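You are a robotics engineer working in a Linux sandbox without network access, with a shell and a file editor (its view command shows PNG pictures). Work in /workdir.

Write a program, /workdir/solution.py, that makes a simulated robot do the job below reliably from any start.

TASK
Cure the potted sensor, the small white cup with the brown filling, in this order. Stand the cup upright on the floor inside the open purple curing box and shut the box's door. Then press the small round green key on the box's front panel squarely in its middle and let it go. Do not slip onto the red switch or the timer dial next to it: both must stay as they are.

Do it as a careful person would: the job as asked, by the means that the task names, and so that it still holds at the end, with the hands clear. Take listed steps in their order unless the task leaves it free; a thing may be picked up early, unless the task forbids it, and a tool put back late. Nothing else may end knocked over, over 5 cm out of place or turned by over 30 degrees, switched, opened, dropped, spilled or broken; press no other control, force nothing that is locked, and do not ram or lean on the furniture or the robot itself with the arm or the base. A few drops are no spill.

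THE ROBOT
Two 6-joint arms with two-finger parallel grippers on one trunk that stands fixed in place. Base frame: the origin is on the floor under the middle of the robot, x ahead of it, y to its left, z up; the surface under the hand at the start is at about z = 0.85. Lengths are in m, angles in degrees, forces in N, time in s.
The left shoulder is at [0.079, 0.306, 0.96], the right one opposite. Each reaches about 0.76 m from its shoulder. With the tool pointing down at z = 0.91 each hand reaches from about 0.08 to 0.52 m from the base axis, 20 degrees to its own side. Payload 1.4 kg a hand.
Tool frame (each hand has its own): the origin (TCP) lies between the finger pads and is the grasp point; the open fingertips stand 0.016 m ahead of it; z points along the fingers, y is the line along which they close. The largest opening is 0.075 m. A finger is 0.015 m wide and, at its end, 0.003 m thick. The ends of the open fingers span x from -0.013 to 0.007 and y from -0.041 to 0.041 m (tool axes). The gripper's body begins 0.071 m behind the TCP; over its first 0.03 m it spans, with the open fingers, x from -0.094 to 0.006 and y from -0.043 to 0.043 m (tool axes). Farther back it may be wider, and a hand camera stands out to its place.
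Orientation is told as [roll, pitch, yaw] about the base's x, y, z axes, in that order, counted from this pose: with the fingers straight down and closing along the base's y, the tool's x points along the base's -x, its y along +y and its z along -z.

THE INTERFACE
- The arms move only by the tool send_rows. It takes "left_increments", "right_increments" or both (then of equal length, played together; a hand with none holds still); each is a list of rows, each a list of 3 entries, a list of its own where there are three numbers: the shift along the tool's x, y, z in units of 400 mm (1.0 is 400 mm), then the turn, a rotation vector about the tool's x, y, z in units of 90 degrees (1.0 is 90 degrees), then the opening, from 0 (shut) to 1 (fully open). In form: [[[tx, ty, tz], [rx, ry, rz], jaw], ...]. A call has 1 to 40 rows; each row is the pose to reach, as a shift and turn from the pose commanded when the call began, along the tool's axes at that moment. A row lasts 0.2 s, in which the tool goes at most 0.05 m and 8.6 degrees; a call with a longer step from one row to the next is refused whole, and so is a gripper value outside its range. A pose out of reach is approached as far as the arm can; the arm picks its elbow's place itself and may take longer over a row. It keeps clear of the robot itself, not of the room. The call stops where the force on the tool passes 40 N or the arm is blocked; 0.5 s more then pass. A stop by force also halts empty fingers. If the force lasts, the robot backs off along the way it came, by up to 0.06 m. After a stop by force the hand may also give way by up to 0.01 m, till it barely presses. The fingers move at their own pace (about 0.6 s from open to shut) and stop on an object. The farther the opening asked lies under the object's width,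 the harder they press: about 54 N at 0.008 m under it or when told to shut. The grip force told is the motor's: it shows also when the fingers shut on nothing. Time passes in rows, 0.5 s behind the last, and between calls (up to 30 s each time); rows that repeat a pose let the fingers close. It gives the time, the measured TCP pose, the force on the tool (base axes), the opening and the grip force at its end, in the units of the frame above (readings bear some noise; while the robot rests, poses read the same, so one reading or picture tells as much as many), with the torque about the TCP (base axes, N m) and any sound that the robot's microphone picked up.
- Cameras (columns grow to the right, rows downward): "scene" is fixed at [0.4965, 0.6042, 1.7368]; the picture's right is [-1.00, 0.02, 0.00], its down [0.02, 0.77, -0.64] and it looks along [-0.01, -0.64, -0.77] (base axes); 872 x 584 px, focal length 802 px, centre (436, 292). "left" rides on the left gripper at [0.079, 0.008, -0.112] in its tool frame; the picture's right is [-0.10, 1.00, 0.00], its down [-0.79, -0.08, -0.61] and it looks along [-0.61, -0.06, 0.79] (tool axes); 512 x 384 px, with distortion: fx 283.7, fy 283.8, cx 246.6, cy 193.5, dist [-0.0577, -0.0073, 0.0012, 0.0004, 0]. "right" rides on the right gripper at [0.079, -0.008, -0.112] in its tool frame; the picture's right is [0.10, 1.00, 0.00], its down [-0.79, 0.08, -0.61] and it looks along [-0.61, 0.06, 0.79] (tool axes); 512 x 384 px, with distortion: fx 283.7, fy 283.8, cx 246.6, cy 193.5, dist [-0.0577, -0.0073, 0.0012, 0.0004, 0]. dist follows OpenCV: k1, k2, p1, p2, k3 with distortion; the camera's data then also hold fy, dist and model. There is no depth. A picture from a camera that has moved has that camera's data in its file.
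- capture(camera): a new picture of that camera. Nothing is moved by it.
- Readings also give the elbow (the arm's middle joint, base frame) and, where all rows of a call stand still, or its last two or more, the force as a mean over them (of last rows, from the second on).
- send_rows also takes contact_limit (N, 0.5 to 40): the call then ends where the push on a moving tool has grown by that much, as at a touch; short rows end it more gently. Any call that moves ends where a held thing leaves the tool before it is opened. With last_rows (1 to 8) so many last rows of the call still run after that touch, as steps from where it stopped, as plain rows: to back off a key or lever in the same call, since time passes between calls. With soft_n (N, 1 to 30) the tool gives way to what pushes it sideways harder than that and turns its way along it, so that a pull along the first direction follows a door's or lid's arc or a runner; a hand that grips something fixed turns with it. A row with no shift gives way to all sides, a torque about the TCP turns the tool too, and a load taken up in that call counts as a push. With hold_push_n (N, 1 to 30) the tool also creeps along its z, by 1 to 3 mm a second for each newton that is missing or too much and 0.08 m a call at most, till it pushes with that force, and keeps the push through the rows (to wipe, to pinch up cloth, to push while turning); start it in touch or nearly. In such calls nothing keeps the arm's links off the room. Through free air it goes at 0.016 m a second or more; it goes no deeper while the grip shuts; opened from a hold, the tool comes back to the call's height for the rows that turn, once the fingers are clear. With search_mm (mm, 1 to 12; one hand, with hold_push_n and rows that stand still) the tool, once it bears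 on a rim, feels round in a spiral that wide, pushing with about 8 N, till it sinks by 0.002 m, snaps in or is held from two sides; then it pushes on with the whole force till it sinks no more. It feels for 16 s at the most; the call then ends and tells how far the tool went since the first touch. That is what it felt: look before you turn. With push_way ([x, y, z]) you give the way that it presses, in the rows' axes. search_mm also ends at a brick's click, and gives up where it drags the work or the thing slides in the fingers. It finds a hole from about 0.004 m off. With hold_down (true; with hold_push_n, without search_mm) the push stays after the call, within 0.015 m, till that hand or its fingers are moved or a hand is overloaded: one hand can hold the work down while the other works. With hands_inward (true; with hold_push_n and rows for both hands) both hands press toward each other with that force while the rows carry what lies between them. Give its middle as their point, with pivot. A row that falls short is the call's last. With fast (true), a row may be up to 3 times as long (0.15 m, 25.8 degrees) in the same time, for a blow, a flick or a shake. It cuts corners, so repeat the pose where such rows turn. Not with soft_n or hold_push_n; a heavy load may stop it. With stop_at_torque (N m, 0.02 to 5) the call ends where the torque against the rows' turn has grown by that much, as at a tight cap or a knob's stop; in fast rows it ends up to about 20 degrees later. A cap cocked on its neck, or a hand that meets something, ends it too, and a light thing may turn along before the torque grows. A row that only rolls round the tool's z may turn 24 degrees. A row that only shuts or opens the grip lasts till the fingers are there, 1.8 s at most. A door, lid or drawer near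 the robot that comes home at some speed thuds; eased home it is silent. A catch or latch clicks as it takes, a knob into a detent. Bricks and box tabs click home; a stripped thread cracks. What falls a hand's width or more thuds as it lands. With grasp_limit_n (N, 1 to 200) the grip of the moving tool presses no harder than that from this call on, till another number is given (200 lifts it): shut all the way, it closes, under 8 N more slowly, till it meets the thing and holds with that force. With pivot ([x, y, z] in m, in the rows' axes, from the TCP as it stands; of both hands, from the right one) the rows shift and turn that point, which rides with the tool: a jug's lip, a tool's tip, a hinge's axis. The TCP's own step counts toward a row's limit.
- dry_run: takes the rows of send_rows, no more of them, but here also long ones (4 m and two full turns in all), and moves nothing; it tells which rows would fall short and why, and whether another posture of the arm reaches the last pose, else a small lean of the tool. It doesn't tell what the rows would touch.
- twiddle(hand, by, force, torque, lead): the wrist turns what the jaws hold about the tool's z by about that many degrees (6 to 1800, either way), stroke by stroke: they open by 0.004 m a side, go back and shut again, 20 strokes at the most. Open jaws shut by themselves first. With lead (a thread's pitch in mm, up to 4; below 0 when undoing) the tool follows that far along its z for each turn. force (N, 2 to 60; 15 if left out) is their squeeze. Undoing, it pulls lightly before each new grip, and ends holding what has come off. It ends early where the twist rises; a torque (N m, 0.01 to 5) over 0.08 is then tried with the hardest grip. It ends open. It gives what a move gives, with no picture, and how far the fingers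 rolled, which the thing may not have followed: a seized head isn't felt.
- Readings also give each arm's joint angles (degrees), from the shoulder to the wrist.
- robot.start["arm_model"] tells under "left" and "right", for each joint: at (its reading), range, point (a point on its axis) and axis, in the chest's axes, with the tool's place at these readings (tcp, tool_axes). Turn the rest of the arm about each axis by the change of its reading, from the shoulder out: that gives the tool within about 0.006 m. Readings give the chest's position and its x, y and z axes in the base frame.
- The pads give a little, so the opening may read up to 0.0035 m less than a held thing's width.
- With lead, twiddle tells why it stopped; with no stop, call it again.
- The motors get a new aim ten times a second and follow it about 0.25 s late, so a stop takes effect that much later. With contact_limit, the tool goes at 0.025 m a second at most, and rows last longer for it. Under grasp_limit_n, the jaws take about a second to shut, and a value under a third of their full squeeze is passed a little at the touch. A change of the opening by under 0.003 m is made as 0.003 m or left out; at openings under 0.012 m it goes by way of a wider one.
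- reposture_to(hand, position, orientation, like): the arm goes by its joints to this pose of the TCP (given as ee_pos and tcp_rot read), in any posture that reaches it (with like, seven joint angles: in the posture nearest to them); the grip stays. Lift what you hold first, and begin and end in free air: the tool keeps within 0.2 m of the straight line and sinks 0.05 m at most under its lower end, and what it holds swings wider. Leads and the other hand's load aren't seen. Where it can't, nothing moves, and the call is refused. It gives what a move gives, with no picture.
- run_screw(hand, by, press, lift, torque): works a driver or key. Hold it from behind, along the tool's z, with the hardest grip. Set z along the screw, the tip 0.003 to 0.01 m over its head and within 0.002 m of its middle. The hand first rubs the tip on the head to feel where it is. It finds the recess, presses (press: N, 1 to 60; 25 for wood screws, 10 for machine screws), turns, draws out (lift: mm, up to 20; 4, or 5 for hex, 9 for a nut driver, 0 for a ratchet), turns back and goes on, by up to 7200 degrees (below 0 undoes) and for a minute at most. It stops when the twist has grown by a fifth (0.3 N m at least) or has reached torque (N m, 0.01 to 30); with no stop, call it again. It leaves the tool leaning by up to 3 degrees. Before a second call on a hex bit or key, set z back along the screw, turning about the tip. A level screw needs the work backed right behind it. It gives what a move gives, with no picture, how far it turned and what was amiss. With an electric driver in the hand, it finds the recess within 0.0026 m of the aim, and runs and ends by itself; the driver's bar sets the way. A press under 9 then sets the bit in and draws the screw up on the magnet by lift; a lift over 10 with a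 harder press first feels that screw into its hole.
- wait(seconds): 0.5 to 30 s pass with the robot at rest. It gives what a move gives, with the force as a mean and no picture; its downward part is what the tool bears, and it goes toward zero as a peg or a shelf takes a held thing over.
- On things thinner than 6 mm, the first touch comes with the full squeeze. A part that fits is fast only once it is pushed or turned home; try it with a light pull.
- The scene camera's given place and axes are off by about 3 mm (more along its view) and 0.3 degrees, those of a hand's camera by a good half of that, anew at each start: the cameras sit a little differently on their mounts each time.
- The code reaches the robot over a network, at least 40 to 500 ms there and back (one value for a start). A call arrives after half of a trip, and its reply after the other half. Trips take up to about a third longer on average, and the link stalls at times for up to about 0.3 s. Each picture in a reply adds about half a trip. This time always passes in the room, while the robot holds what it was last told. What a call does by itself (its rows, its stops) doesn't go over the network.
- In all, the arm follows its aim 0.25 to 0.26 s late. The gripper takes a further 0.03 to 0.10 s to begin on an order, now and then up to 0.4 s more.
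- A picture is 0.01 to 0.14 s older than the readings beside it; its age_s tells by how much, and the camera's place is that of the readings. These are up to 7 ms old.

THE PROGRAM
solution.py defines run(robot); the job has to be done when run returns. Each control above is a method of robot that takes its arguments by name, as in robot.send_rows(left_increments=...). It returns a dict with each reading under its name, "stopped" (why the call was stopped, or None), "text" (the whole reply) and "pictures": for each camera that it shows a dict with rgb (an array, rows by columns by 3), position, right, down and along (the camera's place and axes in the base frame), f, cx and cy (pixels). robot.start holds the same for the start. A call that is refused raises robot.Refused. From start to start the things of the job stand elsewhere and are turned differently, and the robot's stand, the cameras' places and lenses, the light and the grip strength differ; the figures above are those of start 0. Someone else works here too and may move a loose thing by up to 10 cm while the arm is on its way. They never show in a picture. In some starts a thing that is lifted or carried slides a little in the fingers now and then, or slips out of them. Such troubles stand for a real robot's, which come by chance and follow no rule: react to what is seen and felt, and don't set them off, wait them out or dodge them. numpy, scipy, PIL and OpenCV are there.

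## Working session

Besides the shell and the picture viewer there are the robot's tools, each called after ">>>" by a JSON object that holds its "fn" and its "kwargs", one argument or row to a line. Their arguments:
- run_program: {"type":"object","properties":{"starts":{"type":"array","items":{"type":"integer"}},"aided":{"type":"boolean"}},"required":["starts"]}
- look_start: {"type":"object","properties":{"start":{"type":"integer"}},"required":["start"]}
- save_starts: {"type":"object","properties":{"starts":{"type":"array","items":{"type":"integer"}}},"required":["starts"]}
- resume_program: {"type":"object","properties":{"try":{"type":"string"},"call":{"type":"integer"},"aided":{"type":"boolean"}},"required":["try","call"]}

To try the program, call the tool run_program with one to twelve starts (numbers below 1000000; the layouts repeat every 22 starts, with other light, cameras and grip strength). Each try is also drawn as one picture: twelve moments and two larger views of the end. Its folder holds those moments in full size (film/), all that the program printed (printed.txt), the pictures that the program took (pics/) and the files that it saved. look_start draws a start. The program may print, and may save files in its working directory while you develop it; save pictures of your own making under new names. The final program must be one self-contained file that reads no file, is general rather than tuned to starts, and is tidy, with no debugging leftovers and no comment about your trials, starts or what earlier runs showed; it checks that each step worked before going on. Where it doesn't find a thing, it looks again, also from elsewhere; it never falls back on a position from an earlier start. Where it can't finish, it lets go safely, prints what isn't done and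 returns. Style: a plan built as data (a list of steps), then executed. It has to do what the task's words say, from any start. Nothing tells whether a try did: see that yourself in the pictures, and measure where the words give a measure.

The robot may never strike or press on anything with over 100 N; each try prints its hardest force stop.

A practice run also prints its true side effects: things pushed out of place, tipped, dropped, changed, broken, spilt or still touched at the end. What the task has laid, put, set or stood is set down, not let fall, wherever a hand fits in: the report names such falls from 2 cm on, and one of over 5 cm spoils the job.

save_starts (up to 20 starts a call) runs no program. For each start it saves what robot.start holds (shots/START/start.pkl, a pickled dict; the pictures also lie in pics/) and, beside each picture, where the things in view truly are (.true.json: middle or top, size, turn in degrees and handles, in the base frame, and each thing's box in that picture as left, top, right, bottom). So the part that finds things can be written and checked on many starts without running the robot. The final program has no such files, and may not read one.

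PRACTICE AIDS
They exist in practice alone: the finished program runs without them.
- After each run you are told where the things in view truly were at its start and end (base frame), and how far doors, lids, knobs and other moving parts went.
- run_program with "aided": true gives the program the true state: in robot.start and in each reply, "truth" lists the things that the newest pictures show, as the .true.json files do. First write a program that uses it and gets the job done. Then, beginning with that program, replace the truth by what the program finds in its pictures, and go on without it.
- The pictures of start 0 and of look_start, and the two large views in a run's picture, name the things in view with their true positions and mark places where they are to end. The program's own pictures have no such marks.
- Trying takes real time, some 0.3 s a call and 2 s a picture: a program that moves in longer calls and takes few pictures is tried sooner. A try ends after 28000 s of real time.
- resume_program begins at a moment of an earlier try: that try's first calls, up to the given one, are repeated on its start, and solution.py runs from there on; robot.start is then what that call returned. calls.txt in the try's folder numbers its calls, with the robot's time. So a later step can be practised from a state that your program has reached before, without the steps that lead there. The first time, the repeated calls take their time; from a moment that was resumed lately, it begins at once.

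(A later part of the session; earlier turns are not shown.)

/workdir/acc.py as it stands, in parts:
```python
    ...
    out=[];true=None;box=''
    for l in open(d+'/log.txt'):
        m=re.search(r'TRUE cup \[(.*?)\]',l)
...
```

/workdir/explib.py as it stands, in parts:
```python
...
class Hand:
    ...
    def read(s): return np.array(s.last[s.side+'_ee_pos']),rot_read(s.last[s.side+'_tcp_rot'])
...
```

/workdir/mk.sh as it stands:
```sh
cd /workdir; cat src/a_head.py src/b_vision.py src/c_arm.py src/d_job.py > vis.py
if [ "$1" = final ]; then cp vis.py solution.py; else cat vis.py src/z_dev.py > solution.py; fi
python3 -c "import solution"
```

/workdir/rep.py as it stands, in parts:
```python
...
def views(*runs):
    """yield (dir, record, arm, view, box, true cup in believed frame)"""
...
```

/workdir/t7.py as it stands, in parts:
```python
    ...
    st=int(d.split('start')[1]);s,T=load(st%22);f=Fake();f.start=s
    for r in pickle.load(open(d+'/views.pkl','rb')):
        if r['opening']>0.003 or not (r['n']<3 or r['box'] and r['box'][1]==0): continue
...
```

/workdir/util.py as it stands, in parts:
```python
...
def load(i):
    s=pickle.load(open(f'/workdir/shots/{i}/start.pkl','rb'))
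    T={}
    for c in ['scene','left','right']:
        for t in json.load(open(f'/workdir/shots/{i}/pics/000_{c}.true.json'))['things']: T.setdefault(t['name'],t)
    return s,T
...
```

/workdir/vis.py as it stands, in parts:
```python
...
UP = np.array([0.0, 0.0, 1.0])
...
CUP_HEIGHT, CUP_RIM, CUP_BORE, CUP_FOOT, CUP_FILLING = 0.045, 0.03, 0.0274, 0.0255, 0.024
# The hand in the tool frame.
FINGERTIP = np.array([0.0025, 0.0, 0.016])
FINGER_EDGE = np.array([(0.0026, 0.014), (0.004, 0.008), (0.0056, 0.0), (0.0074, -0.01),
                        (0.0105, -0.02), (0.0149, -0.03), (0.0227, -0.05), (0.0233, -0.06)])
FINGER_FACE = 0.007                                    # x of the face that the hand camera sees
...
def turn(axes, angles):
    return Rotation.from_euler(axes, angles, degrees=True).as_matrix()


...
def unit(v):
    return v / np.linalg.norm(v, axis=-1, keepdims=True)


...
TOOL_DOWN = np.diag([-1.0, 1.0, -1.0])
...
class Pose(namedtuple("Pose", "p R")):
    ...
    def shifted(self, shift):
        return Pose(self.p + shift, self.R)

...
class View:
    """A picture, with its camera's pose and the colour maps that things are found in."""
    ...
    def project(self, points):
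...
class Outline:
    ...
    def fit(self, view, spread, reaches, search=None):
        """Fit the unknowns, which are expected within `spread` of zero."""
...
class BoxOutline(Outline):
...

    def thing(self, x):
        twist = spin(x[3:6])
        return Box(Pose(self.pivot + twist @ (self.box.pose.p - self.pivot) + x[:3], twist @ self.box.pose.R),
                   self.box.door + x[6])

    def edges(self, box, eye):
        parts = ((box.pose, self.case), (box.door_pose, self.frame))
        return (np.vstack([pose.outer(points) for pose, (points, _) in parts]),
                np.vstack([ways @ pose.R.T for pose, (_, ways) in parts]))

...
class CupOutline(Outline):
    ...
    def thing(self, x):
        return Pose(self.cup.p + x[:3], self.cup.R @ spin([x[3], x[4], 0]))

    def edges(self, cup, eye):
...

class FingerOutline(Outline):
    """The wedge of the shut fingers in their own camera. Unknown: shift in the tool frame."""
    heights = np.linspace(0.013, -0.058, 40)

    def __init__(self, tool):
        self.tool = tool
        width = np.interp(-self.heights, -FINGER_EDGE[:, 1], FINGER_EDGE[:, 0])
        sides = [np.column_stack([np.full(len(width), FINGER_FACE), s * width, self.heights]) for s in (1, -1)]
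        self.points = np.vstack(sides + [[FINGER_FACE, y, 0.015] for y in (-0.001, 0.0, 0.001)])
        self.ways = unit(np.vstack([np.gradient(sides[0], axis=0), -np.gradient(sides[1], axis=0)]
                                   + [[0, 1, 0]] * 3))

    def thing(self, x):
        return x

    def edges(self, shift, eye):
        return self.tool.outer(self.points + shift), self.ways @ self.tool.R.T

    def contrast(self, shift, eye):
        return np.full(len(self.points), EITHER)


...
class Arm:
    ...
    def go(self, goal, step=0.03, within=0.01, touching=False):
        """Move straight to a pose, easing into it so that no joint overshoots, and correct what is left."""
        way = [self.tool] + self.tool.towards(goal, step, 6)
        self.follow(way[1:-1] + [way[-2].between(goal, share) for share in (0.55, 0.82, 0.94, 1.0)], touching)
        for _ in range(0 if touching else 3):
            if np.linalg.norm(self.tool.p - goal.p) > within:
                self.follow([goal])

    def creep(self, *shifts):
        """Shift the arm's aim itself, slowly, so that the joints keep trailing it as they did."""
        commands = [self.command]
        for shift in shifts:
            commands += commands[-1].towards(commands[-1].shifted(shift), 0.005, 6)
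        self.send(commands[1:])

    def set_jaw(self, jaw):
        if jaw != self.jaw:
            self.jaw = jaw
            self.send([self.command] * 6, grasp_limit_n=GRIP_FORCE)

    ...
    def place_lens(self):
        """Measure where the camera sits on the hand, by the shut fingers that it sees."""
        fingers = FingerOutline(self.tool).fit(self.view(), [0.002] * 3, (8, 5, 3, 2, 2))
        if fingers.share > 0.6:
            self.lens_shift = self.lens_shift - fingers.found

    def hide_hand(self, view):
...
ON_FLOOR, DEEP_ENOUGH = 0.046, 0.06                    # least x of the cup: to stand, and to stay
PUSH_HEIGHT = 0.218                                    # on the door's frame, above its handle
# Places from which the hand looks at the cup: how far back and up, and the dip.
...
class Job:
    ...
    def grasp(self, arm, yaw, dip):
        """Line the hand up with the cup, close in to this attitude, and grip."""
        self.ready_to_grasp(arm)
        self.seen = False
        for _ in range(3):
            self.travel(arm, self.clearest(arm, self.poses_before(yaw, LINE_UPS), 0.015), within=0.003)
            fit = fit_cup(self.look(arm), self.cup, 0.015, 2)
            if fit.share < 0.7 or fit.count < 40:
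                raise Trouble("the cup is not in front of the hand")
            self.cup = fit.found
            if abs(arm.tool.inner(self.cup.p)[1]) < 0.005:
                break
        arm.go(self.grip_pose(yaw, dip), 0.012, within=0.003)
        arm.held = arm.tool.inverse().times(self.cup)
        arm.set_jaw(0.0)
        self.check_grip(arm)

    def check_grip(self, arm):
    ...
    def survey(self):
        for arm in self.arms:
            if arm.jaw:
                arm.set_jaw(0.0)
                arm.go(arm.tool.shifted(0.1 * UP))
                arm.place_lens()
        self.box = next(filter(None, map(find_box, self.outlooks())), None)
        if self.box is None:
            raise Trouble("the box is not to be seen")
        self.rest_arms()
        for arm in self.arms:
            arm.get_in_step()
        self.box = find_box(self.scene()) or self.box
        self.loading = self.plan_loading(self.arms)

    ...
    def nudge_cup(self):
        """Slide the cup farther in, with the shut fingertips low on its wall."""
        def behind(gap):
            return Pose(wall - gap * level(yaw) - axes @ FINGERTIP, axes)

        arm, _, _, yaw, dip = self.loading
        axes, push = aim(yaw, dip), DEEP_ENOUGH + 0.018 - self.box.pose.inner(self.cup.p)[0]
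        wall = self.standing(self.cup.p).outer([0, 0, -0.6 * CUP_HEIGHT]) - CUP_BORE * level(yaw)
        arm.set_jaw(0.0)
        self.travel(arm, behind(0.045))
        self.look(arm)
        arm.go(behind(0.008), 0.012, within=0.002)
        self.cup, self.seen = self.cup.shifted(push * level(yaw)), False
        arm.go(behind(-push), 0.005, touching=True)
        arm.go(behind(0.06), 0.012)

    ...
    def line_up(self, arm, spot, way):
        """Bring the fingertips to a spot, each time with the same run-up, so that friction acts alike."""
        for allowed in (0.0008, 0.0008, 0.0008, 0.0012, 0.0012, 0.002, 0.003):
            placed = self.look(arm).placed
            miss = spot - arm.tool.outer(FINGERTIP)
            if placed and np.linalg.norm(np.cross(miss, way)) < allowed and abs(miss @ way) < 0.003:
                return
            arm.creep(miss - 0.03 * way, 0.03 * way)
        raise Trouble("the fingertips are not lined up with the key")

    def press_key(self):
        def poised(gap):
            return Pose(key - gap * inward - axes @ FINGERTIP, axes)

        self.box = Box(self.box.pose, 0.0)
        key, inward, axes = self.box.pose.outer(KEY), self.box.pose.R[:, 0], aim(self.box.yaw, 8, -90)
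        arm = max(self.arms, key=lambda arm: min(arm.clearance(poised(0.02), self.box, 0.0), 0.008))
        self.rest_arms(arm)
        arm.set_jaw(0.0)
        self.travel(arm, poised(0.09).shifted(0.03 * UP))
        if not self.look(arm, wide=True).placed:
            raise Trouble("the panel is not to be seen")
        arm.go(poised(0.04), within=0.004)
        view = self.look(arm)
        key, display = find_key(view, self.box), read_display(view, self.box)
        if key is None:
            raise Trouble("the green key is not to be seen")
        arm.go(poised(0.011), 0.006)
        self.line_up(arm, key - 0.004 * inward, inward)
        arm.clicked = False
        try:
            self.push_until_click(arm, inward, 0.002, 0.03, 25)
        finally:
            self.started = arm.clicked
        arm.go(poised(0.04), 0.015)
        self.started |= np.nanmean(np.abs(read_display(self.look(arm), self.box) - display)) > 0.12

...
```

>>> {"fn": "resume_program", "kwargs": {
  "try": "016_start62",
  "call": 84,
  "aided": true
}}

```text
start 62: the program ran to its end; ended at 364 s after 172 calls; force stops 0; side effects: none; picture: runs/018_start62/film.png
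truly, at the start (base frame, m): potted sensor cup middle [0.587, -0.26, 0.873], turned 103.0 degrees; curing box floor top [0.76, 0.018, 0.885], turned -90.0 degrees; curing box door middle [0.504, 0.143, 0.976], turned to 90.0 degrees (shut 0.0, open 110.0); curing box start key middle [0.63, -0.177, 0.912], slid to -0.0 (shut 0.0, open 0.003); curing box power switch middle [0.628, -0.13, 0.912], turned to 7.0 degrees (shut -7.0, open 7.0); curing box timer dial middle [0.619, -0.155, 0.978], turned to 20.0 degrees (shut -70.0, open 70.0); loaded board middle [0.48, 0.27, 0.851], turned -90.0 degrees; lacquered board middle [0.47, -0.2, 0.856], turned -90.0 degrees; reflow oven start key middle [0.568, 0.43, 1.03], slid to -0.0 (shut 0.0, open 0.003); reflow oven profile dial middle [0.557, 0.51, 1.015], turned to -70.0 degrees (shut -70.0, open 70.0); reflow oven drawer middle [0.621, 0.56, 0.909], slid to 0.0 (shut 0.0, open 0.23); vacuum chamber lid middle [0.718, -0.57, 0.97], turned to -0.0 degrees (shut 0.0, open 100.0)
truly, at the end (base frame, m): curing box door middle [0.639, 0.022, 0.976], turned to 0.0 degrees (shut 0.0, open 110.0); curing box start key middle [0.63, -0.177, 0.912], slid to -0.0 (shut 0.0, open 0.003); curing box power switch middle [0.628, -0.13, 0.912], turned to 7.0 degrees (shut -7.0, open 7.0); curing box timer dial middle [0.619, -0.155, 0.978], turned to 20.0 degrees (shut -70.0, open 70.0); lacquered board middle [0.47, -0.2, 0.856], turned -90.0 degrees; uv curing box middle [0.771, -0.03, 0.97], turned -90.0 degrees; reflow oven profile dial middle [0.557, 0.51, 1.015], turned to -70.0 degrees (shut -70.0, open 70.0); reflow oven start key middle [0.568, 0.43, 1.03], slid to -0.0 (shut 0.0, open 0.003); loaded board middle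 [0.48, 0.27, 0.851], turned -90.0 degrees; vacuum chamber lid middle [0.718, -0.57, 0.97], turned to -0.0 degrees (shut 0.0, open 100.0); uv curing box cord middle [0.996, -0.203, 0.881]
truly, parts that move: curing box door turns from 0 (shut) to 110 (open) degrees: 90 at the start, 0 to 90 on the way, 0 at the end; curing box start key slides from 0 (shut) to 3 (open) mm: -0 at the start, -0 to 2.6 on the way, -0 at the end; curing box power switch turns from -7 (shut) to 7 (open) degrees: 7 at the start, 7 to 7 on the way, 7 at the end; curing box timer dial turns from -70 (shut) to 70 (open) degrees: 20 at the start, 20 to 20 on the way, 20 at the end; reflow oven start key slides from 0 (shut) to 3 (open) mm: -0 at the start, -0 to -0 on the way, -0 at the end; reflow oven profile dial turns from -70 (shut) to 70 (open) degrees: -70 at the start, -70 to -70 on the way, -70 at the end; reflow oven drawer slides from 0 (shut) to 230 (open) mm: 0 at the start, 0 to 0 on the way, 0 at the end; vacuum chamber lid turns from 0 (shut) to 100 (open) degrees: -0 at the start, -0 to -0 on the way, -0 at the end
-8 side -8.1 in 2.5 z 0.7 cmd 3 True F -4 0.0022
-9 side -10.6 in 6.5 z -0.5 cmd 15 False F 13 -0.0
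-10 side -10.4 in 6.5 z -1.5 cmd 14 False F 15 -0.0
18 side 18.3 in 2.5 z -1.2 cmd 3 True F -2 0.0026
20 side 19.9 in 1.9 z -1.4 cmd 1 True F 1 0.0019
21 side 22.3 in 6.6 z -2.3 cmd 16 False F 12 0.0015
22 side 23.0 in 6.4 z -2.8 cmd 13 False F 14 0.0007
23 side 23.9 in 6.6 z -3.4 cmd 14 False F 12 0.0001
24 side 25.3 in 6.6 z -2.8 cmd 12 False F 14 -0.0
25 side 25.7 in 6.5 z -3.9 cmd 15 False F 13 -0.0
26 side 26.6 in 6.3 z -4.2 cmd 13 False F 15 -0.0
28 side 29.2 in 6.4 z -5.0 cmd 12 False F 13 -0.0
30 side 31.7 in 6.5 z -5.9 cmd 14 False F 12 -0.0
```

```bash
cd /workdir; sh mk.sh; cat > t13.py <<'EOF'
import pickle, glob, re, sys, numpy as np, cv2
from vis import *
np.set_printoptions(precision=1, suppress=True, linewidth=200)
class Open(FingerOutline):
    def __init__(self, tool, opening):
        self.tool = tool
        width = opening / 2 + np.interp(-self.heights, -FINGER_EDGE[:, 1], FINGER_EDGE[:, 0])
        sides = [np.column_stack([np.full(len(width), FINGER_FACE), s * width, self.heights]) for s in (1, -1)]
        self.points = np.vstack(sides + [[FINGER_FACE, s * (opening / 2 + y), 0.015] for s in (1, -1) for y in (0.0008, 0.0016)])
        self.ways = unit(np.vstack([np.gradient(sides[0], axis=0), -np.gradient(sides[1], axis=0)] + [[0, 1, 0]] * 4))
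ims = []
for d in sorted(glob.glob('runs/016_*')):
    log = open(d + '/log.txt').read(); tail = log[log.index('press_key'):]
    clicks = [l for l in tail.splitlines() if 'creep' in l and 'CLICK' in l]
    x = float(re.search(r'tip \[\s*(-?[\d.]+)', clicks[0]).group(1))
    V = [v for v in pickle.load(open(d + '/views.pkl', 'rb')) if v['side'] == 'right']
    lens = V[-1]['lens']; res = []
    for v in V:
        if v['opening'] > 0.07:
            view = View(v['pic']); tool = Pose(*v['read'])
            o = Open(tool, v['opening']); f = o.fit(view, [0.004] * 3, (8, 5, 3, 2, 2))
            res.append(np.r_[-f.found * 1e3, f.share * 10, v['opening'] * 1e3])
            if len(res) == 1:
                im = cv2.resize((255 * (v['pic']['rgb'] / 255) ** 0.6).astype(np.uint8), None, fx=2, fy=2)
                for u in view.project(o.edges(f.found, None)[0]): cv2.circle(im, tuple(np.rint(2 * u + .5).astype(int).tolist()), 1, (255, 0, 0), -1)
                ims.append(im[260:600, :, ::-1])
    res = np.array(res)
    print(d[-2:], 'click', x, 'shut', lens * 1e3, 'open', np.median(res, 0), 'sd', res.std(0)[:3], len(res), 'click would be %.1f' % (x + lens[2] * 1e3 - np.median(res[:, 2])))
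cv2.imwrite('v/a.png', np.vstack(ims[:2]))
EOF
python3 t13.py
```

```text
60 click -1.5 shut [-1.3  1.  -0.8] open [-1.7  0.7  1.   8.  75. ] sd [0.5 0.5 0.8] 7 click would be -3.3
61 click -7.5 shut [1.  0.4 1. ] open [ 2.4  0.7 -1.4  8.1 75. ] sd [0.4 0.3 0.9] 7 click would be -5.1
62 click -7.5 shut [-1.   0.3  0.2] open [ 1.7 -0.5 -3.3  8.2 75. ] sd [0.4 0.3 1. ] 7 click would be -4.0
63 click -5.2 shut [0.4 2.1 0.3] open [ 0.8  1.6 -0.7  7.6 74.5] sd [0.5 0.4 0.8] 11 click would be -4.2
64 click -6.7 shut [0.7 0.4 0.9] open [ 1.6  0.7 -0.4  8.6 75. ] sd [0.5 0.2 1.2] 10 click would be -5.4
65 click -1.7 shut [-0.4 -0.7  0.1] open [-1.1 -1.1  0.5  6.3 74.9] sd [0.4 0.3 0.8] 7 click would be -2.1
```

View /workdir/v/a.png

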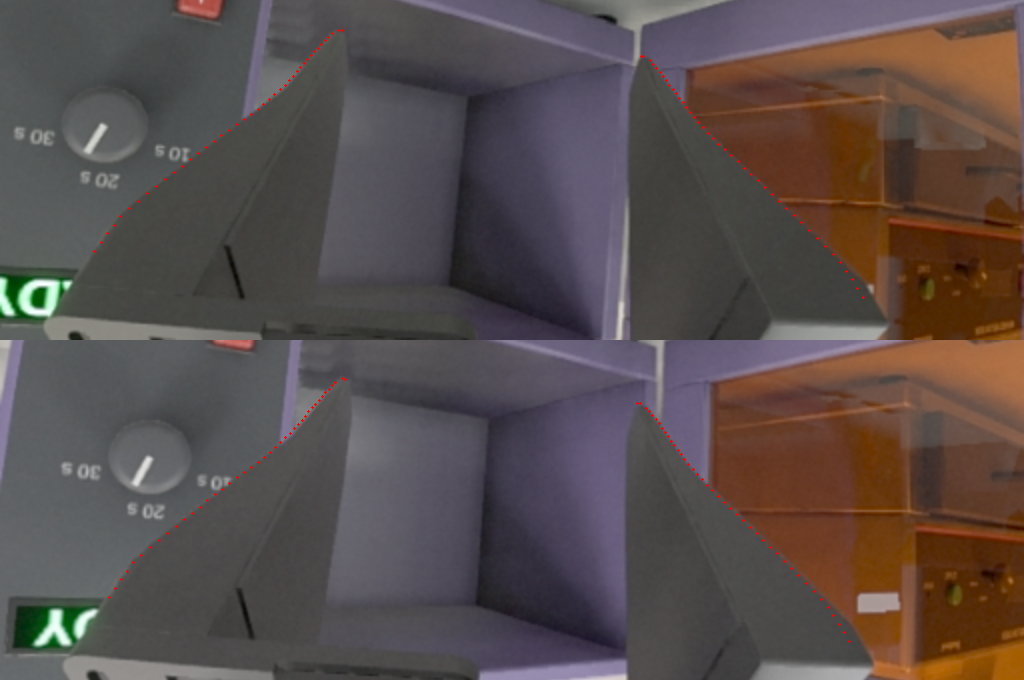

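```bash
cd /workdir; python3 - <<'EOF'
def sub(p, a, b):
    s = open(p).read(); assert s.count(a) == 1, (p, a, s.count(a)); open(p, 'w').write(s.replace(a, b))
sub('src/a_head.py', 'FINGERTIP = np.array([0.0025, 0.0, 0.016])', 'FINGERTIP = np.array([0.0, 0.0, 0.016])')
s = open('src/b_vision.py').read()
old = s[s.index('class FingerOutline'):s.index('    def thing(self, x):\n        return x\n')]
sub('src/b_vision.py', old, '''class FingerOutline(Outline):
    """The backs and tips of the fingers in their own camera. Unknown: shift in the tool frame."""
    heights = np.linspace(0.013, -0.058, 40)

    def __init__(self, tool, opening):
        self.tool = tool
        width = opening / 2 + np.interp(-self.heights, -FINGER_EDGE[:, 1], FINGER_EDGE[:, 0])
        backs = [np.column_stack([np.full(len(width), FINGER_FACE), s * width, self.heights]) for s in (1, -1)]
        tips = [(FINGER_FACE, s * (opening / 2 + y), 0.015) for s in (1, -1) for y in (0.0005, 0.0012)]
        self.points = np.vstack(backs + tips)
        self.ways = unit(np.vstack([np.gradient(back, axis=0) for back in backs] + [[0, 1, 0]] * len(tips)))

''')
sub('src/c_arm.py', '''        """Measure where the camera sits on the hand, by the shut fingers that it sees."""
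        fingers = FingerOutline(self.tool).fit(self.view(), [0.002] * 3, (8, 5, 3, 2, 2))
        if fingers.share > 0.6:
            self.lens_shift = self.lens_shift - fingers.found
''', '''        """Measure where the camera sits on the hand: open fingers tell how far, shut ones which way."""
        for jaw, slack in ((1.0, 0.004), (0.0, 0.001)):
            self.set_jaw(jaw)
            fingers = FingerOutline(self.tool, self.opening).fit(self.view(), [slack] * 3, (8, 5, 3, 2, 2))
            if fingers.share > 0.6:
                self.lens_shift = self.lens_shift - fingers.found
''')
sub('src/d_job.py', '''                arm.set_jaw(0.0)
                arm.go(arm.tool.shifted(0.1 * UP))
''', '''                arm.go(arm.tool.shifted(0.1 * UP))
''')
sub('src/d_job.py', 'PUSH_HEIGHT = 0.218 ', 'PUSH_HEIGHT = 0.221 ')
sub('src/d_job.py', '-0.6 * CUP_HEIGHT', '-0.55 * CUP_HEIGHT')
sub('src/d_job.py', 'arm.creep(miss - 0.03 * way, 0.03 * way)', 'arm.creep(0.7 * miss - 0.03 * way, 0.03 * way)')
sub('src/d_job.py', '''        arm.go(poised(0.011), 0.006)
        self.line_up(arm, key - 0.004 * inward, inward)
        arm.clicked = False
        try:
''', '''        arm.go(poised(0.009), 0.006)
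        arm.clicked = False
        try:
            self.line_up(arm, key - 0.004 * inward, inward)
''')
EOF
sh mk.sh
cat > t14.py <<'EOF'
import pickle, numpy as np
from vis import *
np.set_printoptions(precision=1, suppress=True, linewidth=200)
out=[]
for s in range(0, 40):
    st = pickle.load(open(f'shots/{s}/start.pkl', 'rb'))
    for side in ('right', 'left'):
        tool = Pose(np.array(st[side + '_ee_pos']), turn('xyz', st[side + '_tcp_rot']) @ TOOL_DOWN)
        f = FingerOutline(tool, st[side + '_opening']).fit(View(st['pictures'][side]), [0.004] * 3, (8, 5, 3, 2, 2))
        out.append(np.r_[-f.found * 1e3, f.share * 10, f.doubt * 1e3])
out = np.array(out); print(out.mean(0), out.std(0), out.min(0), out.max(0), sep='\n')
EOF
python3 t14.py
```

```text
[0.7 0.1 0.  9.1 0.4 0.1 1.1]
[1.4 1.  1.5 0.5 0.  0.  0.1]
[-2.7 -3.1 -3.4  7.5  0.3  0.1  1. ]
[3.8 2.8 3.1 9.5 0.5 0.1 1.5]
```

```bash
cd /workdir; sed -i 's/arm.go(arm.tool.shifted(0.1 \* UP))/arm.go(arm.tool.shifted((BENCH_HEIGHT + 0.135 - arm.tool.p[2]) * UP))/' src/d_job.py; sh mk.sh; grep -n "0.135 - arm" solution.py
```

```text
1058:                arm.go(arm.tool.shifted((BENCH_HEIGHT + 0.135 - arm.tool.p[2]) * UP))
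```

>>> {"fn": "run_program", "kwargs": {
  "starts": [66,67,68,71,75,81]
}}

```text
start 66: the program ran to its end; ended at 207 s after 102 calls; force stops 0; side effects: none; picture: runs/019_start66/film.png
truly, at the start (base frame, m): potted sensor cup middle [0.587, -0.198, 0.873], turned 60.0 degrees; curing box door middle [0.504, 0.243, 0.976], turned to 90.0 degrees (shut 0.0, open 110.0); curing box start key middle [0.63, -0.077, 0.912], slid to -0.0 (shut 0.0, open 0.003); curing box power switch middle [0.628, -0.03, 0.912], turned to 7.0 degrees (shut -7.0, open 7.0); curing box timer dial middle [0.619, -0.055, 0.978], turned to 20.0 degrees (shut -70.0, open 70.0); loaded board middle [0.48, 0.37, 0.851], turned -90.0 degrees; lacquered board middle [0.47, -0.1, 0.856], turned -90.0 degrees; reflow oven start key middle [0.568, 0.53, 1.03], slid to -0.0 (shut 0.0, open 0.003); reflow oven profile dial middle [0.557, 0.61, 1.015], turned to -70.0 degrees (shut -70.0, open 70.0); reflow oven drawer middle [0.621, 0.66, 0.909], slid to 0.0 (shut 0.0, open 0.23); vacuum chamber lid middle [0.718, -0.47, 0.97], turned to -0.0 degrees (shut 0.0, open 100.0); power boards drawer middle [0.638, -0.58, 0.665], slid to 0.0 (shut 0.0, open 0.425)
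truly, at the end (base frame, m): curing box door middle [0.639, 0.122, 0.976], turned to 0.0 degrees (shut 0.0, open 110.0); curing box start key middle [0.63, -0.077, 0.912], slid to -0.0 (shut 0.0, open 0.003); curing box power switch middle [0.628, -0.03, 0.912], turned to 7.0 degrees (shut -7.0, open 7.0); curing box timer dial middle [0.619, -0.055, 0.978], turned to 20.0 degrees (shut -70.0, open 70.0); loaded board middle [0.48, 0.37, 0.851], turned -90.0 degrees; reflow oven start key middle [0.568, 0.53, 1.03], slid to -0.0 (shut 0.0, open 0.003); reflow oven profile dial middle [0.557, 0.61, 1.015], turned to -70.0 degrees (shut -70.0, open 70.0); vacuum chamber pump switch middle [0.586, -0.625, 0.91], turned to -7.0 degrees (shut -7.0, open 7.0)
truly, parts that move: curing box door turns from 0 (shut) to 110 (open) degrees: 90 at the start, -0 to 90 on the way, 0 at the end; curing box start key slides from 0 (shut) to 3 (open) mm: -0 at the start, -0 to 3 on the way, -0 at the end; curing box power switch turns from -7 (shut) to 7 (open) degrees: 7 at the start, 7 to 7 on the way, 7 at the end; curing box timer dial turns from -70 (shut) to 70 (open) degrees: 20 at the start, 20 to 20 on the way, 20 at the end; reflow oven start key slides from 0 (shut) to 3 (open) mm: -0 at the start, -0 to -0 on the way, -0 at the end; reflow oven profile dial turns from -70 (shut) to 70 (open) degrees: -70 at the start, -70 to -70 on the way, -70 at the end; reflow oven drawer slides from 0 (shut) to 230 (open) mm: 0 at the start, 0 to 0 on the way, 0 at the end; vacuum chamber lid turns from 0 (shut) to 100 (open) degrees: -0 at the start, -0 to -0 on the way, -0 at the end
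The cup is in the shut box, and the start key was pressed.

start 67: the program ran to its end; ended at 217 s after 108 calls; force stops 0; side effects: none; picture: runs/019_start67/film.png
truly, at the start (base frame, m): potted sensor cup middle [0.477, -0.394, 0.873], turned 9.0 degrees; curing box floor top [0.76, 0.018, 0.885], turned -90.0 degrees; curing box door middle [0.504, 0.143, 0.976], turned to 90.0 degrees (shut 0.0, open 110.0); curing box start key middle [0.63, -0.177, 0.912], slid to -0.0 (shut 0.0, open 0.003); curing box power switch middle [0.628, -0.13, 0.912], turned to 7.0 degrees (shut -7.0, open 7.0); curing box timer dial middle [0.619, -0.155, 0.978], turned to 20.0 degrees (shut -70.0, open 70.0); loaded board middle [0.48, 0.27, 0.851], turned -90.0 degrees; reflow oven start key middle [0.568, 0.43, 1.03], slid to -0.0 (shut 0.0, open 0.003); vacuum chamber pump switch middle [0.586, -0.725, 0.91], turned to -7.0 degrees (shut -7.0, open 7.0); reflow oven drawer middle [0.621, 0.56, 0.909], slid to 0.0 (shut 0.0, open 0.23); lacquered board middle [0.47, -0.2, 0.856], turned -90.0 degrees; power boards drawer middle [0.638, -0.68, 0.665], slid to 0.0 (shut 0.0, open 0.425); vacuum chamber lid middle [0.718, -0.57, 0.97], turned to -0.0 degrees (shut 0.0, open 100.0)
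truly, at the end (base frame, m): curing box door middle [0.639, 0.022, 0.976], turned to 0.0 degrees (shut 0.0, open 110.0); curing box start key middle [0.63, -0.177, 0.912], slid to -0.0 (shut 0.0, open 0.003); curing box power switch middle [0.628, -0.13, 0.912], turned to 7.0 degrees (shut -7.0, open 7.0); curing box timer dial middle [0.619, -0.155, 0.978], turned to 20.0 degrees (shut -70.0, open 70.0); reflow oven profile dial middle [0.557, 0.51, 1.015], turned to -70.0 degrees (shut -70.0, open 70.0); reflow oven start key middle [0.568, 0.43, 1.03], slid to -0.0 (shut 0.0, open 0.003); loaded board middle [0.48, 0.27, 0.851], turned -90.0 degrees; lacquered board middle [0.47, -0.2, 0.856], turned -90.0 degrees; reflow oven drawer middle [0.621, 0.56, 0.909], slid to 0.0 (shut 0.0, open 0.23)
truly, parts that move: curing box door turns from 0 (shut) to 110 (open) degrees: 90 at the start, 0 to 90 on the way, 0 at the end; curing box start key slides from 0 (shut) to 3 (open) mm: -0 at the start, -0 to 3 on the way, -0 at the end; curing box power switch turns from -7 (shut) to 7 (open) degrees: 7 at the start, 7 to 7 on the way, 7 at the end; curing box timer dial turns from -70 (shut) to 70 (open) degrees: 20 at the start, 20 to 20 on the way, 20 at the end; reflow oven start key slides from 0 (shut) to 3 (open) mm: -0 at the start, -0 to -0 on the way, -0 at the end; vacuum chamber pump switch turns from -7 (shut) to 7 (open) degrees: -7 at the start, -7 to -7 on the way, -7 at the end; reflow oven drawer slides from 0 (shut) to 230 (open) mm: 0 at the start, 0 to 0 on the way, 0 at the end; power boards drawer slides from 0 (shut) to 425 (open) mm: 0 at the start, 0 to 0 on the way, 0 at the end
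The cup is in the shut box, and the start key was pressed.

start 68: the program ran to its end; ended at 222 s after 102 calls; force stops 0; side effects: none; picture: runs/019_start68/film.png
truly, at the start (base frame, m): potted sensor cup middle [0.477, -0.367, 0.873], turned 116.0 degrees; curing box floor top [0.76, 0.018, 0.885], turned -90.0 degrees; curing box door middle [0.504, 0.143, 0.976], turned to 90.0 degrees (shut 0.0, open 110.0); curing box start key middle [0.63, -0.177, 0.912], slid to -0.0 (shut 0.0, open 0.003); curing box power switch middle [0.628, -0.13, 0.912], turned to 7.0 degrees (shut -7.0, open 7.0); curing box timer dial middle [0.619, -0.155, 0.978], turned to 20.0 degrees (shut -70.0, open 70.0); loaded board middle [0.48, 0.27, 0.851], turned -90.0 degrees; reflow oven start key middle [0.568, 0.43, 1.03], slid to -0.0 (shut 0.0, open 0.003); reflow oven profile dial middle [0.557, 0.51, 1.015], turned to -70.0 degrees (shut -70.0, open 70.0); vacuum chamber pump switch middle [0.586, -0.725, 0.91], turned to -7.0 degrees (shut -7.0, open 7.0); reflow oven drawer middle [0.621, 0.56, 0.909], slid to 0.0 (shut 0.0, open 0.23); lacquered board middle [0.47, -0.2, 0.856], turned -90.0 degrees; power boards drawer middle [0.638, -0.68, 0.665], slid to 0.0 (shut 0.0, open 0.425); vacuum chamber lid middle [0.718, -0.57, 0.97], turned to -0.0 degrees (shut 0.0, open 100.0)
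truly, at the end (base frame, m): curing box door middle [0.639, 0.022, 0.976], turned to 0.0 degrees (shut 0.0, open 110.0); curing box start key middle [0.63, -0.177, 0.912], slid to -0.0 (shut 0.0, open 0.003); curing box power switch middle [0.628, -0.13, 0.912], turned to 7.0 degrees (shut -7.0, open 7.0); curing box timer dial middle [0.619, -0.155, 0.978], turned to 20.0 degrees (shut -70.0, open 70.0); reflow oven profile dial middle [0.557, 0.51, 1.015], turned to -70.0 degrees (shut -70.0, open 70.0); reflow oven start key middle [0.568, 0.43, 1.03], slid to -0.0 (shut 0.0, open 0.003); loaded board middle [0.48, 0.27, 0.851], turned -90.0 degrees; lacquered board middle [0.47, -0.2, 0.856], turned -90.0 degrees; reflow oven drawer middle [0.621, 0.56, 0.909], slid to 0.0 (shut 0.0, open 0.23)
truly, parts that move: curing box door turns from 0 (shut) to 110 (open) degrees: 90 at the start, -0 to 90 on the way, 0 at the end; curing box start key slides from 0 (shut) to 3 (open) mm: -0 at the start, -0 to 3 on the way, -0 at the end; curing box power switch turns from -7 (shut) to 7 (open) degrees: 7 at the start, 7 to 7 on the way, 7 at the end; curing box timer dial turns from -70 (shut) to 70 (open) degrees: 20 at the start, 20 to 20 on the way, 20 at the end; reflow oven start key slides from 0 (shut) to 3 (open) mm: -0 at the start, -0 to -0 on the way, -0 at the end; reflow oven profile dial turns from -70 (shut) to 70 (open) degrees: -70 at the start, -70 to -70 on the way, -70 at the end; vacuum chamber pump switch turns from -7 (shut) to 7 (open) degrees: -7 at the start, -7 to -7 on the way, -7 at the end; reflow oven drawer slides from 0 (shut) to 230 (open) mm: 0 at the start, 0 to 0 on the way, 0 at the end
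The cup is in the shut box, and the start key was pressed.

start 71: the program ran to its end; ended at 188 s after 92 calls; force stops 0; side effects: none; picture: runs/019_start71/film.png
truly, at the start (base frame, m): potted sensor cup middle [0.5, -0.3, 0.873], turned -70.0 degrees; curing box door middle [0.454, 0.193, 0.976], turned to 90.0 degrees (shut 0.0, open 110.0); curing box start key middle [0.58, -0.127, 0.912], slid to -0.0 (shut 0.0, open 0.003); curing box power switch middle [0.578, -0.08, 0.912], turned to 7.0 degrees (shut -7.0, open 7.0); curing box timer dial middle [0.569, -0.105, 0.978], turned to 20.0 degrees (shut -70.0, open 70.0); loaded board middle [0.43, 0.32, 0.851], turned -90.0 degrees; vacuum chamber pump switch middle [0.536, -0.675, 0.91], turned to -7.0 degrees (shut -7.0, open 7.0); reflow oven drawer middle [0.571, 0.61, 0.909], slid to 0.0 (shut 0.0, open 0.23); power boards drawer middle [0.588, -0.63, 0.665], slid to 0.0 (shut 0.0, open 0.425); vacuum chamber lid middle [0.668, -0.52, 0.97], turned to -0.0 degrees (shut 0.0, open 100.0); vacuum chamber middle [0.661, -0.615, 0.944], turned -90.0 degrees; lacquered board middle [0.42, -0.15, 0.856], turned -90.0 degrees; reflow oven middle [0.7, 0.61, 0.99], turned -90.0 degrees
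truly, at the end (base frame, m): curing box door middle [0.589, 0.072, 0.976], turned to 0.0 degrees (shut 0.0, open 110.0); curing box start key middle [0.58, -0.127, 0.912], slid to -0.0 (shut 0.0, open 0.003); curing box timer dial middle [0.569, -0.105, 0.978], turned to 20.0 degrees (shut -70.0, open 70.0); loaded board middle [0.43, 0.32, 0.851], turned -90.0 degrees; vacuum chamber pump switch middle [0.536, -0.675, 0.91], turned to -7.0 degrees (shut -7.0, open 7.0); lacquered board middle [0.42, -0.15, 0.856], turned -90.0 degrees
truly, parts that move: curing box door turns from 0 (shut) to 110 (open) degrees: 90 at the start, -0 to 90 on the way, 0 at the end; curing box start key slides from 0 (shut) to 3 (open) mm: -0 at the start, -0 to 3 on the way, -0 at the end; curing box power switch turns from -7 (shut) to 7 (open) degrees: 7 at the start, 7 to 7 on the way, 7 at the end; curing box timer dial turns from -70 (shut) to 70 (open) degrees: 20 at the start, 20 to 20 on the way, 20 at the end; vacuum chamber pump switch turns from -7 (shut) to 7 (open) degrees: -7 at the start, -7 to -7 on the way, -7 at the end; reflow oven drawer slides from 0 (shut) to 230 (open) mm: 0 at the start, 0 to 0 on the way, 0 at the end; power boards drawer slides from 0 (shut) to 425 (open) mm: 0 at the start, 0 to 0 on the way, 0 at the end; vacuum chamber lid turns from 0 (shut) to 100 (open) degrees: -0 at the start, -0 to -0 on the way, -0 at the end
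The cup is in the shut box, and the start key was pressed.

start 75: the program ran to its end; ended at 182 s after 98 calls; force stops 0; side effects: none; picture: runs/019_start75/film.png
truly, at the start (base frame, m): potted sensor cup middle [0.446, -0.565, 0.873], turned -154.0 degrees; curing box door middle [0.669, -0.185, 0.976], turned to 90.0 degrees (shut 0.0, open 110.0); curing box start key middle [0.532, -0.5, 0.912], slid to -0.0 (shut 0.0, open 0.003); curing box power switch middle [0.564, -0.465, 0.912], turned to 7.0 degrees (shut -7.0, open 7.0); curing box timer dial middle [0.54, -0.476, 0.978], turned to 20.0 degrees (shut -70.0, open 70.0); vacuum chamber lid middle [0.317, -0.84, 0.97], turned to -0.0 degrees (shut 0.0, open 100.0); lacquered board middle [0.403, -0.403, 0.856], turned -135.0 degrees; power boards drawer middle [0.182, -0.861, 0.665], slid to 0.0 (shut 0.0, open 0.425); vacuum chamber middle [0.245, -0.902, 0.944], turned -135.0 degrees; scrap drawer middle [0.182, -0.861, 0.5], slid to 0.0 (shut 0.0, open 0.425)
truly, at the end (base frame, m): curing box door middle [0.68, -0.366, 0.976], turned to 0.0 degrees (shut 0.0, open 110.0); curing box start key middle [0.532, -0.5, 0.912], slid to -0.0 (shut 0.0, open 0.003); curing box power switch middle [0.564, -0.465, 0.912], turned to 7.0 degrees (shut -7.0, open 7.0); curing box timer dial middle [0.54, -0.476, 0.978], turned to 20.0 degrees (shut -70.0, open 70.0); lacquered board middle [0.403, -0.403, 0.856], turned -135.0 degrees; vacuum chamber lid middle [0.317, -0.84, 0.97], turned to -0.0 degrees (shut 0.0, open 100.0); vacuum chamber pump switch middle [0.114, -0.856, 0.91], turned to -7.0 degrees (shut -7.0, open 7.0)
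truly, parts that move: curing box door turns from 0 (shut) to 110 (open) degrees: 90 at the start, 0 to 90 on the way, 0 at the end; curing box start key slides from 0 (shut) to 3 (open) mm: -0 at the start, -0 to 2.7 on the way, -0 at the end; curing box power switch turns from -7 (shut) to 7 (open) degrees: 7 at the start, 7 to 7 on the way, 7 at the end; curing box timer dial turns from -70 (shut) to 70 (open) degrees: 20 at the start, 20 to 20 on the way, 20 at the end; vacuum chamber lid turns from 0 (shut) to 100 (open) degrees: -0 at the start, -0 to -0 on the way, -0 at the end; power boards drawer slides from 0 (shut) to 425 (open) mm: 0 at the start, 0 to 0 on the way, 0 at the end; scrap drawer slides from 0 (shut) to 425 (open) mm: 0 at the start, 0 to 0 on the way, 0 at the end; vacuum chamber pump switch turns from -7 (shut) to 7 (open) degrees: -7 at the start, -7 to -7 on the way, -7 at the end
The cup is in the shut box, and the start key was pressed.

start 81: the program ran to its end; ended at 222 s after 98 calls; force stops 0; side effects: none; picture: runs/019_start81/film.png
truly, at the start (base frame, m): potted sensor cup middle [0.517, -0.27, 0.873], turned 174.0 degrees; curing box floor top [0.76, 0.118, 0.885], turned -90.0 degrees; curing box door middle [0.504, 0.243, 0.976], turned to 90.0 degrees (shut 0.0, open 110.0); curing box start key middle [0.63, -0.077, 0.912], slid to -0.0 (shut 0.0, open 0.003); curing box power switch middle [0.628, -0.03, 0.912], turned to 7.0 degrees (shut -7.0, open 7.0); curing box timer dial middle [0.619, -0.055, 0.978], turned to 20.0 degrees (shut -70.0, open 70.0); loaded board middle [0.48, 0.37, 0.851], turned -90.0 degrees; vacuum chamber pump switch middle [0.586, -0.625, 0.91], turned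 to -7.0 degrees (shut -7.0, open 7.0); reflow oven start key middle [0.568, 0.53, 1.03], slid to -0.0 (shut 0.0, open 0.003); reflow oven profile dial middle [0.557, 0.61, 1.015], turned to -70.0 degrees (shut -70.0, open 70.0); reflow oven drawer middle [0.621, 0.66, 0.909], slid to 0.0 (shut 0.0, open 0.23); power boards drawer middle [0.638, -0.58, 0.665], slid to 0.0 (shut 0.0, open 0.425); vacuum chamber lid middle [0.718, -0.47, 0.97], turned to -0.0 degrees (shut 0.0, open 100.0); vacuum chamber vent valve middle [0.65, -0.7, 1.046], turned to 0.0 degrees (shut 0.0, open 90.0); vacuum chamber middle [0.711, -0.565, 0.944], turned -90.0 degrees; lacquered board middle [0.47, -0.1, 0.856], turned -90.0 degrees
truly, at the end (base frame, m): curing box door middle [0.639, 0.122, 0.976], turned to 0.0 degrees (shut 0.0, open 110.0); curing box start key middle [0.63, -0.077, 0.912], slid to -0.0 (shut 0.0, open 0.003); curing box power switch middle [0.628, -0.03, 0.912], turned to 7.0 degrees (shut -7.0, open 7.0); curing box timer dial middle [0.619, -0.055, 0.978], turned to 20.0 degrees (shut -70.0, open 70.0); loaded board middle [0.48, 0.37, 0.851], turned -90.0 degrees; reflow oven start key middle [0.568, 0.53, 1.03], slid to -0.0 (shut 0.0, open 0.003); reflow oven profile dial middle [0.557, 0.61, 1.015], turned to -70.0 degrees (shut -70.0, open 70.0); vacuum chamber pump switch middle [0.586, -0.625, 0.91], turned to -7.0 degrees (shut -7.0, open 7.0)
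truly, parts that move: curing box door turns from 0 (shut) to 110 (open) degrees: 90 at the start, 0 to 90 on the way, 0 at the end; curing box start key slides from 0 (shut) to 3 (open) mm: -0 at the start, -0 to 3 on the way, -0 at the end; curing box power switch turns from -7 (shut) to 7 (open) degrees: 7 at the start, 7 to 7 on the way, 7 at the end; curing box timer dial turns from -70 (shut) to 70 (open) degrees: 20 at the start, 20 to 20 on the way, 20 at the end; vacuum chamber pump switch turns from -7 (shut) to 7 (open) degrees: -7 at the start, -7 to -7 on the way, -7 at the end; reflow oven start key slides from 0 (shut) to 3 (open) mm: -0 at the start, -0 to -0 on the way, -0 at the end; reflow oven profile dial turns from -70 (shut) to 70 (open) degrees: -70 at the start, -70 to -70 on the way, -70 at the end; reflow oven drawer slides from 0 (shut) to 230 (open) mm: 0 at the start, 0 to 0 on the way, 0 at the end
The cup is in the shut box, and the start key was pressed.
```

```bash
cd /workdir; for s in 66 67 68 71 75 81; do echo == $s $(grep -c "Fin" runs/019_start$s/log.txt) $(grep "Fin" runs/019_start$s/log.txt | awk '{print $5}' | tr '\n' ' '); sed -n '/^press_key/,$p' runs/019_start$s/log.txt | grep -E "creep|PRESSED" | cut -c1-120 | awk '!/creep \[ ?2\. +-?0\. +-?0\. ?\]/ || /CLICK/' ; grep -E "^   held" runs/019_start$s/log.txt | sed -n '1p;$p'; done
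python3 - <<'EOF'
import cv2, numpy as np
ims=[cv2.resize(cv2.imread(f'/workdir/runs/019_start{s}/press.png'),(400,400)) for s in (66,67,68,71,75,81)]
cv2.imwrite('/workdir/v/a.png', np.vstack([np.hstack(ims[:3]),np.hstack(ims[3:])]))
EOF
```

```text
== 66 4 0.95 0.89 0.80 0.85
   creep [ 3.9  0.7 -1. ] tip [ -11.4 -327.4   61. ] F [-4.2 -1.8  2.5] 
   creep [0.8 0.3 0.6] tip [ -10.8 -326.5   61.8] F [-3.7 -2.1  1.2] 
   creep [2. 0. 0.] tip [  -5.3 -325.7   62.4] F [-7.3 -2.9  1.9] CLICK
   creep [2. 0. 0.] tip [  -4.5 -325.7   62.1] F [-8.3 -3.9  1.9] CLICK
   PRESSED tip [  -4.7 -326.3   62.3] placed True
   held [-1.4 -1.1 -4.7] lean 2.4
   held [-4.4  0.  -4.8] lean 3.4
== 67 4 0.92 0.61 0.89 0.75
   creep [2.6 0.3 0.2] tip [ -11.7 -327.    63.3] F [-4.1 -1.   2.3] 
   creep [ 1.1  0.  -0.8] tip [ -10.4 -326.2   60.6] F [-6.2 -1.6  3.8] 
   creep [ 0.2 -0.4  0.9] tip [  -9.4 -328.1   62.3] F [-6.3 -1.6  1. ] 
   creep [2. 0. 0.] tip [  -6.7 -327.6   62.4] F [-5.1 -1.   2.3] CLICK
   creep [2. 0. 0.] tip [  -5.3 -327.3   62.3] F [-6.5 -1.   3.1] CLICK
   PRESSED tip [  -5.5 -327.2   62.6] placed True
   held [-5.2 -0.2 -5.2] lean 1.3
   held [-4.5  0.4 -2.8] lean 2.8
== 68 4 0.93 0.89 0.85 0.74
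   creep [3.7 0.4 0.3] tip [ -11.7 -326.3   61.6] F [-4.8 -0.6  2.1] 
   creep [2. 0. 0.] tip [  -3.  -326.2   62.5] F [-8.4 -0.8 -0.8] CLICK
   creep [2. 0. 0.] tip [  -2.9 -326.    62. ] F [-13.5  -2.7   4.7] CLICK
   PRESSED tip [  -3.2 -326.1   62. ] placed True
   held [-9.4 -0.2 -3.7] lean 1.0
   held [-8.7 -0.  -3.8] lean 3.5
== 71 4 0.94 0.88 0.82 0.89
   creep [3.4 0.8 0.8] tip [ -11.6 -327.3   61.7] F [-2.8 -1.6  2.7] 
   creep [2. 0. 0.] tip [  -3.  -326.3   61.3] F [-7.2 -2.5  3.1] CLICK
   creep [2. 0. 0.] tip [  -2.3 -326.4   61.5] F [-9.4 -2.6  2.9] CLICK
   PRESSED tip [  -2.8 -326.8   61.7] placed True
   held [-5.8 -0.2 -4.4] lean 1.7
   held [-7.1  0.  -7.7] lean 3.7
== 75 4 0.94 0.60 0.79 0.77
   creep [ 2.8 -3.2  0. ] tip [ -12.9 -326.1   62.7] F [-4.2  2.4  3.8] 
   creep [ 0.9 -1.7 -0.3] tip [ -10.  -326.7   62.4] F [-4.2  0.   0.1] 
   creep [ 1.4 -1.4  0. ] tip [  -8.3 -326.8   62.3] F [-2.5  1.   1.4] 
   creep [ 1.4 -1.4  0. ] tip [  -6.  -327.5   62.7] F [-4.4  0.9  2.5] 
   creep [ 1.4 -1.4  0. ] tip [  -4.2 -327.3   62.5] F [-2.   1.9  0.6] 
   creep [ 1.4 -1.4  0. ] tip [  -3.2 -327.    62.5] F [-4.5  1.4  2.8] CLICK
   creep [ 1.4 -1.4  0. ] tip [  -2.  -326.9   62.6] F [-5.7  2.7  2. ] CLICK
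   PRESSED tip [  -2.2 -326.7   62.6] placed True
   held [-8.6  0.5 -5. ] lean 0.5
   held [-4.7 -0.2 -4.3] lean 3.9
== 81 4 0.94 0.89 0.82 0.60
   creep [ 3.7 -0.2 -0.7] tip [ -12.  -327.4   62.4] F [-3.9 -1.7  2.7] 
   creep [2. 0. 0.] tip [  -3.9 -326.7   62.5] F [-7.  -3.6  1.8] CLICK
   creep [2. 0. 0.] tip [  -3.3 -326.5   62.6] F [-8.8 -3.9  2.6] CLICK
   PRESSED tip [  -3.9 -326.1   62.9] placed True
   held [-2.8  0.6 -3.7] lean 1.8
   held [-6.3  0.2 -4.2] lean 3.3
```

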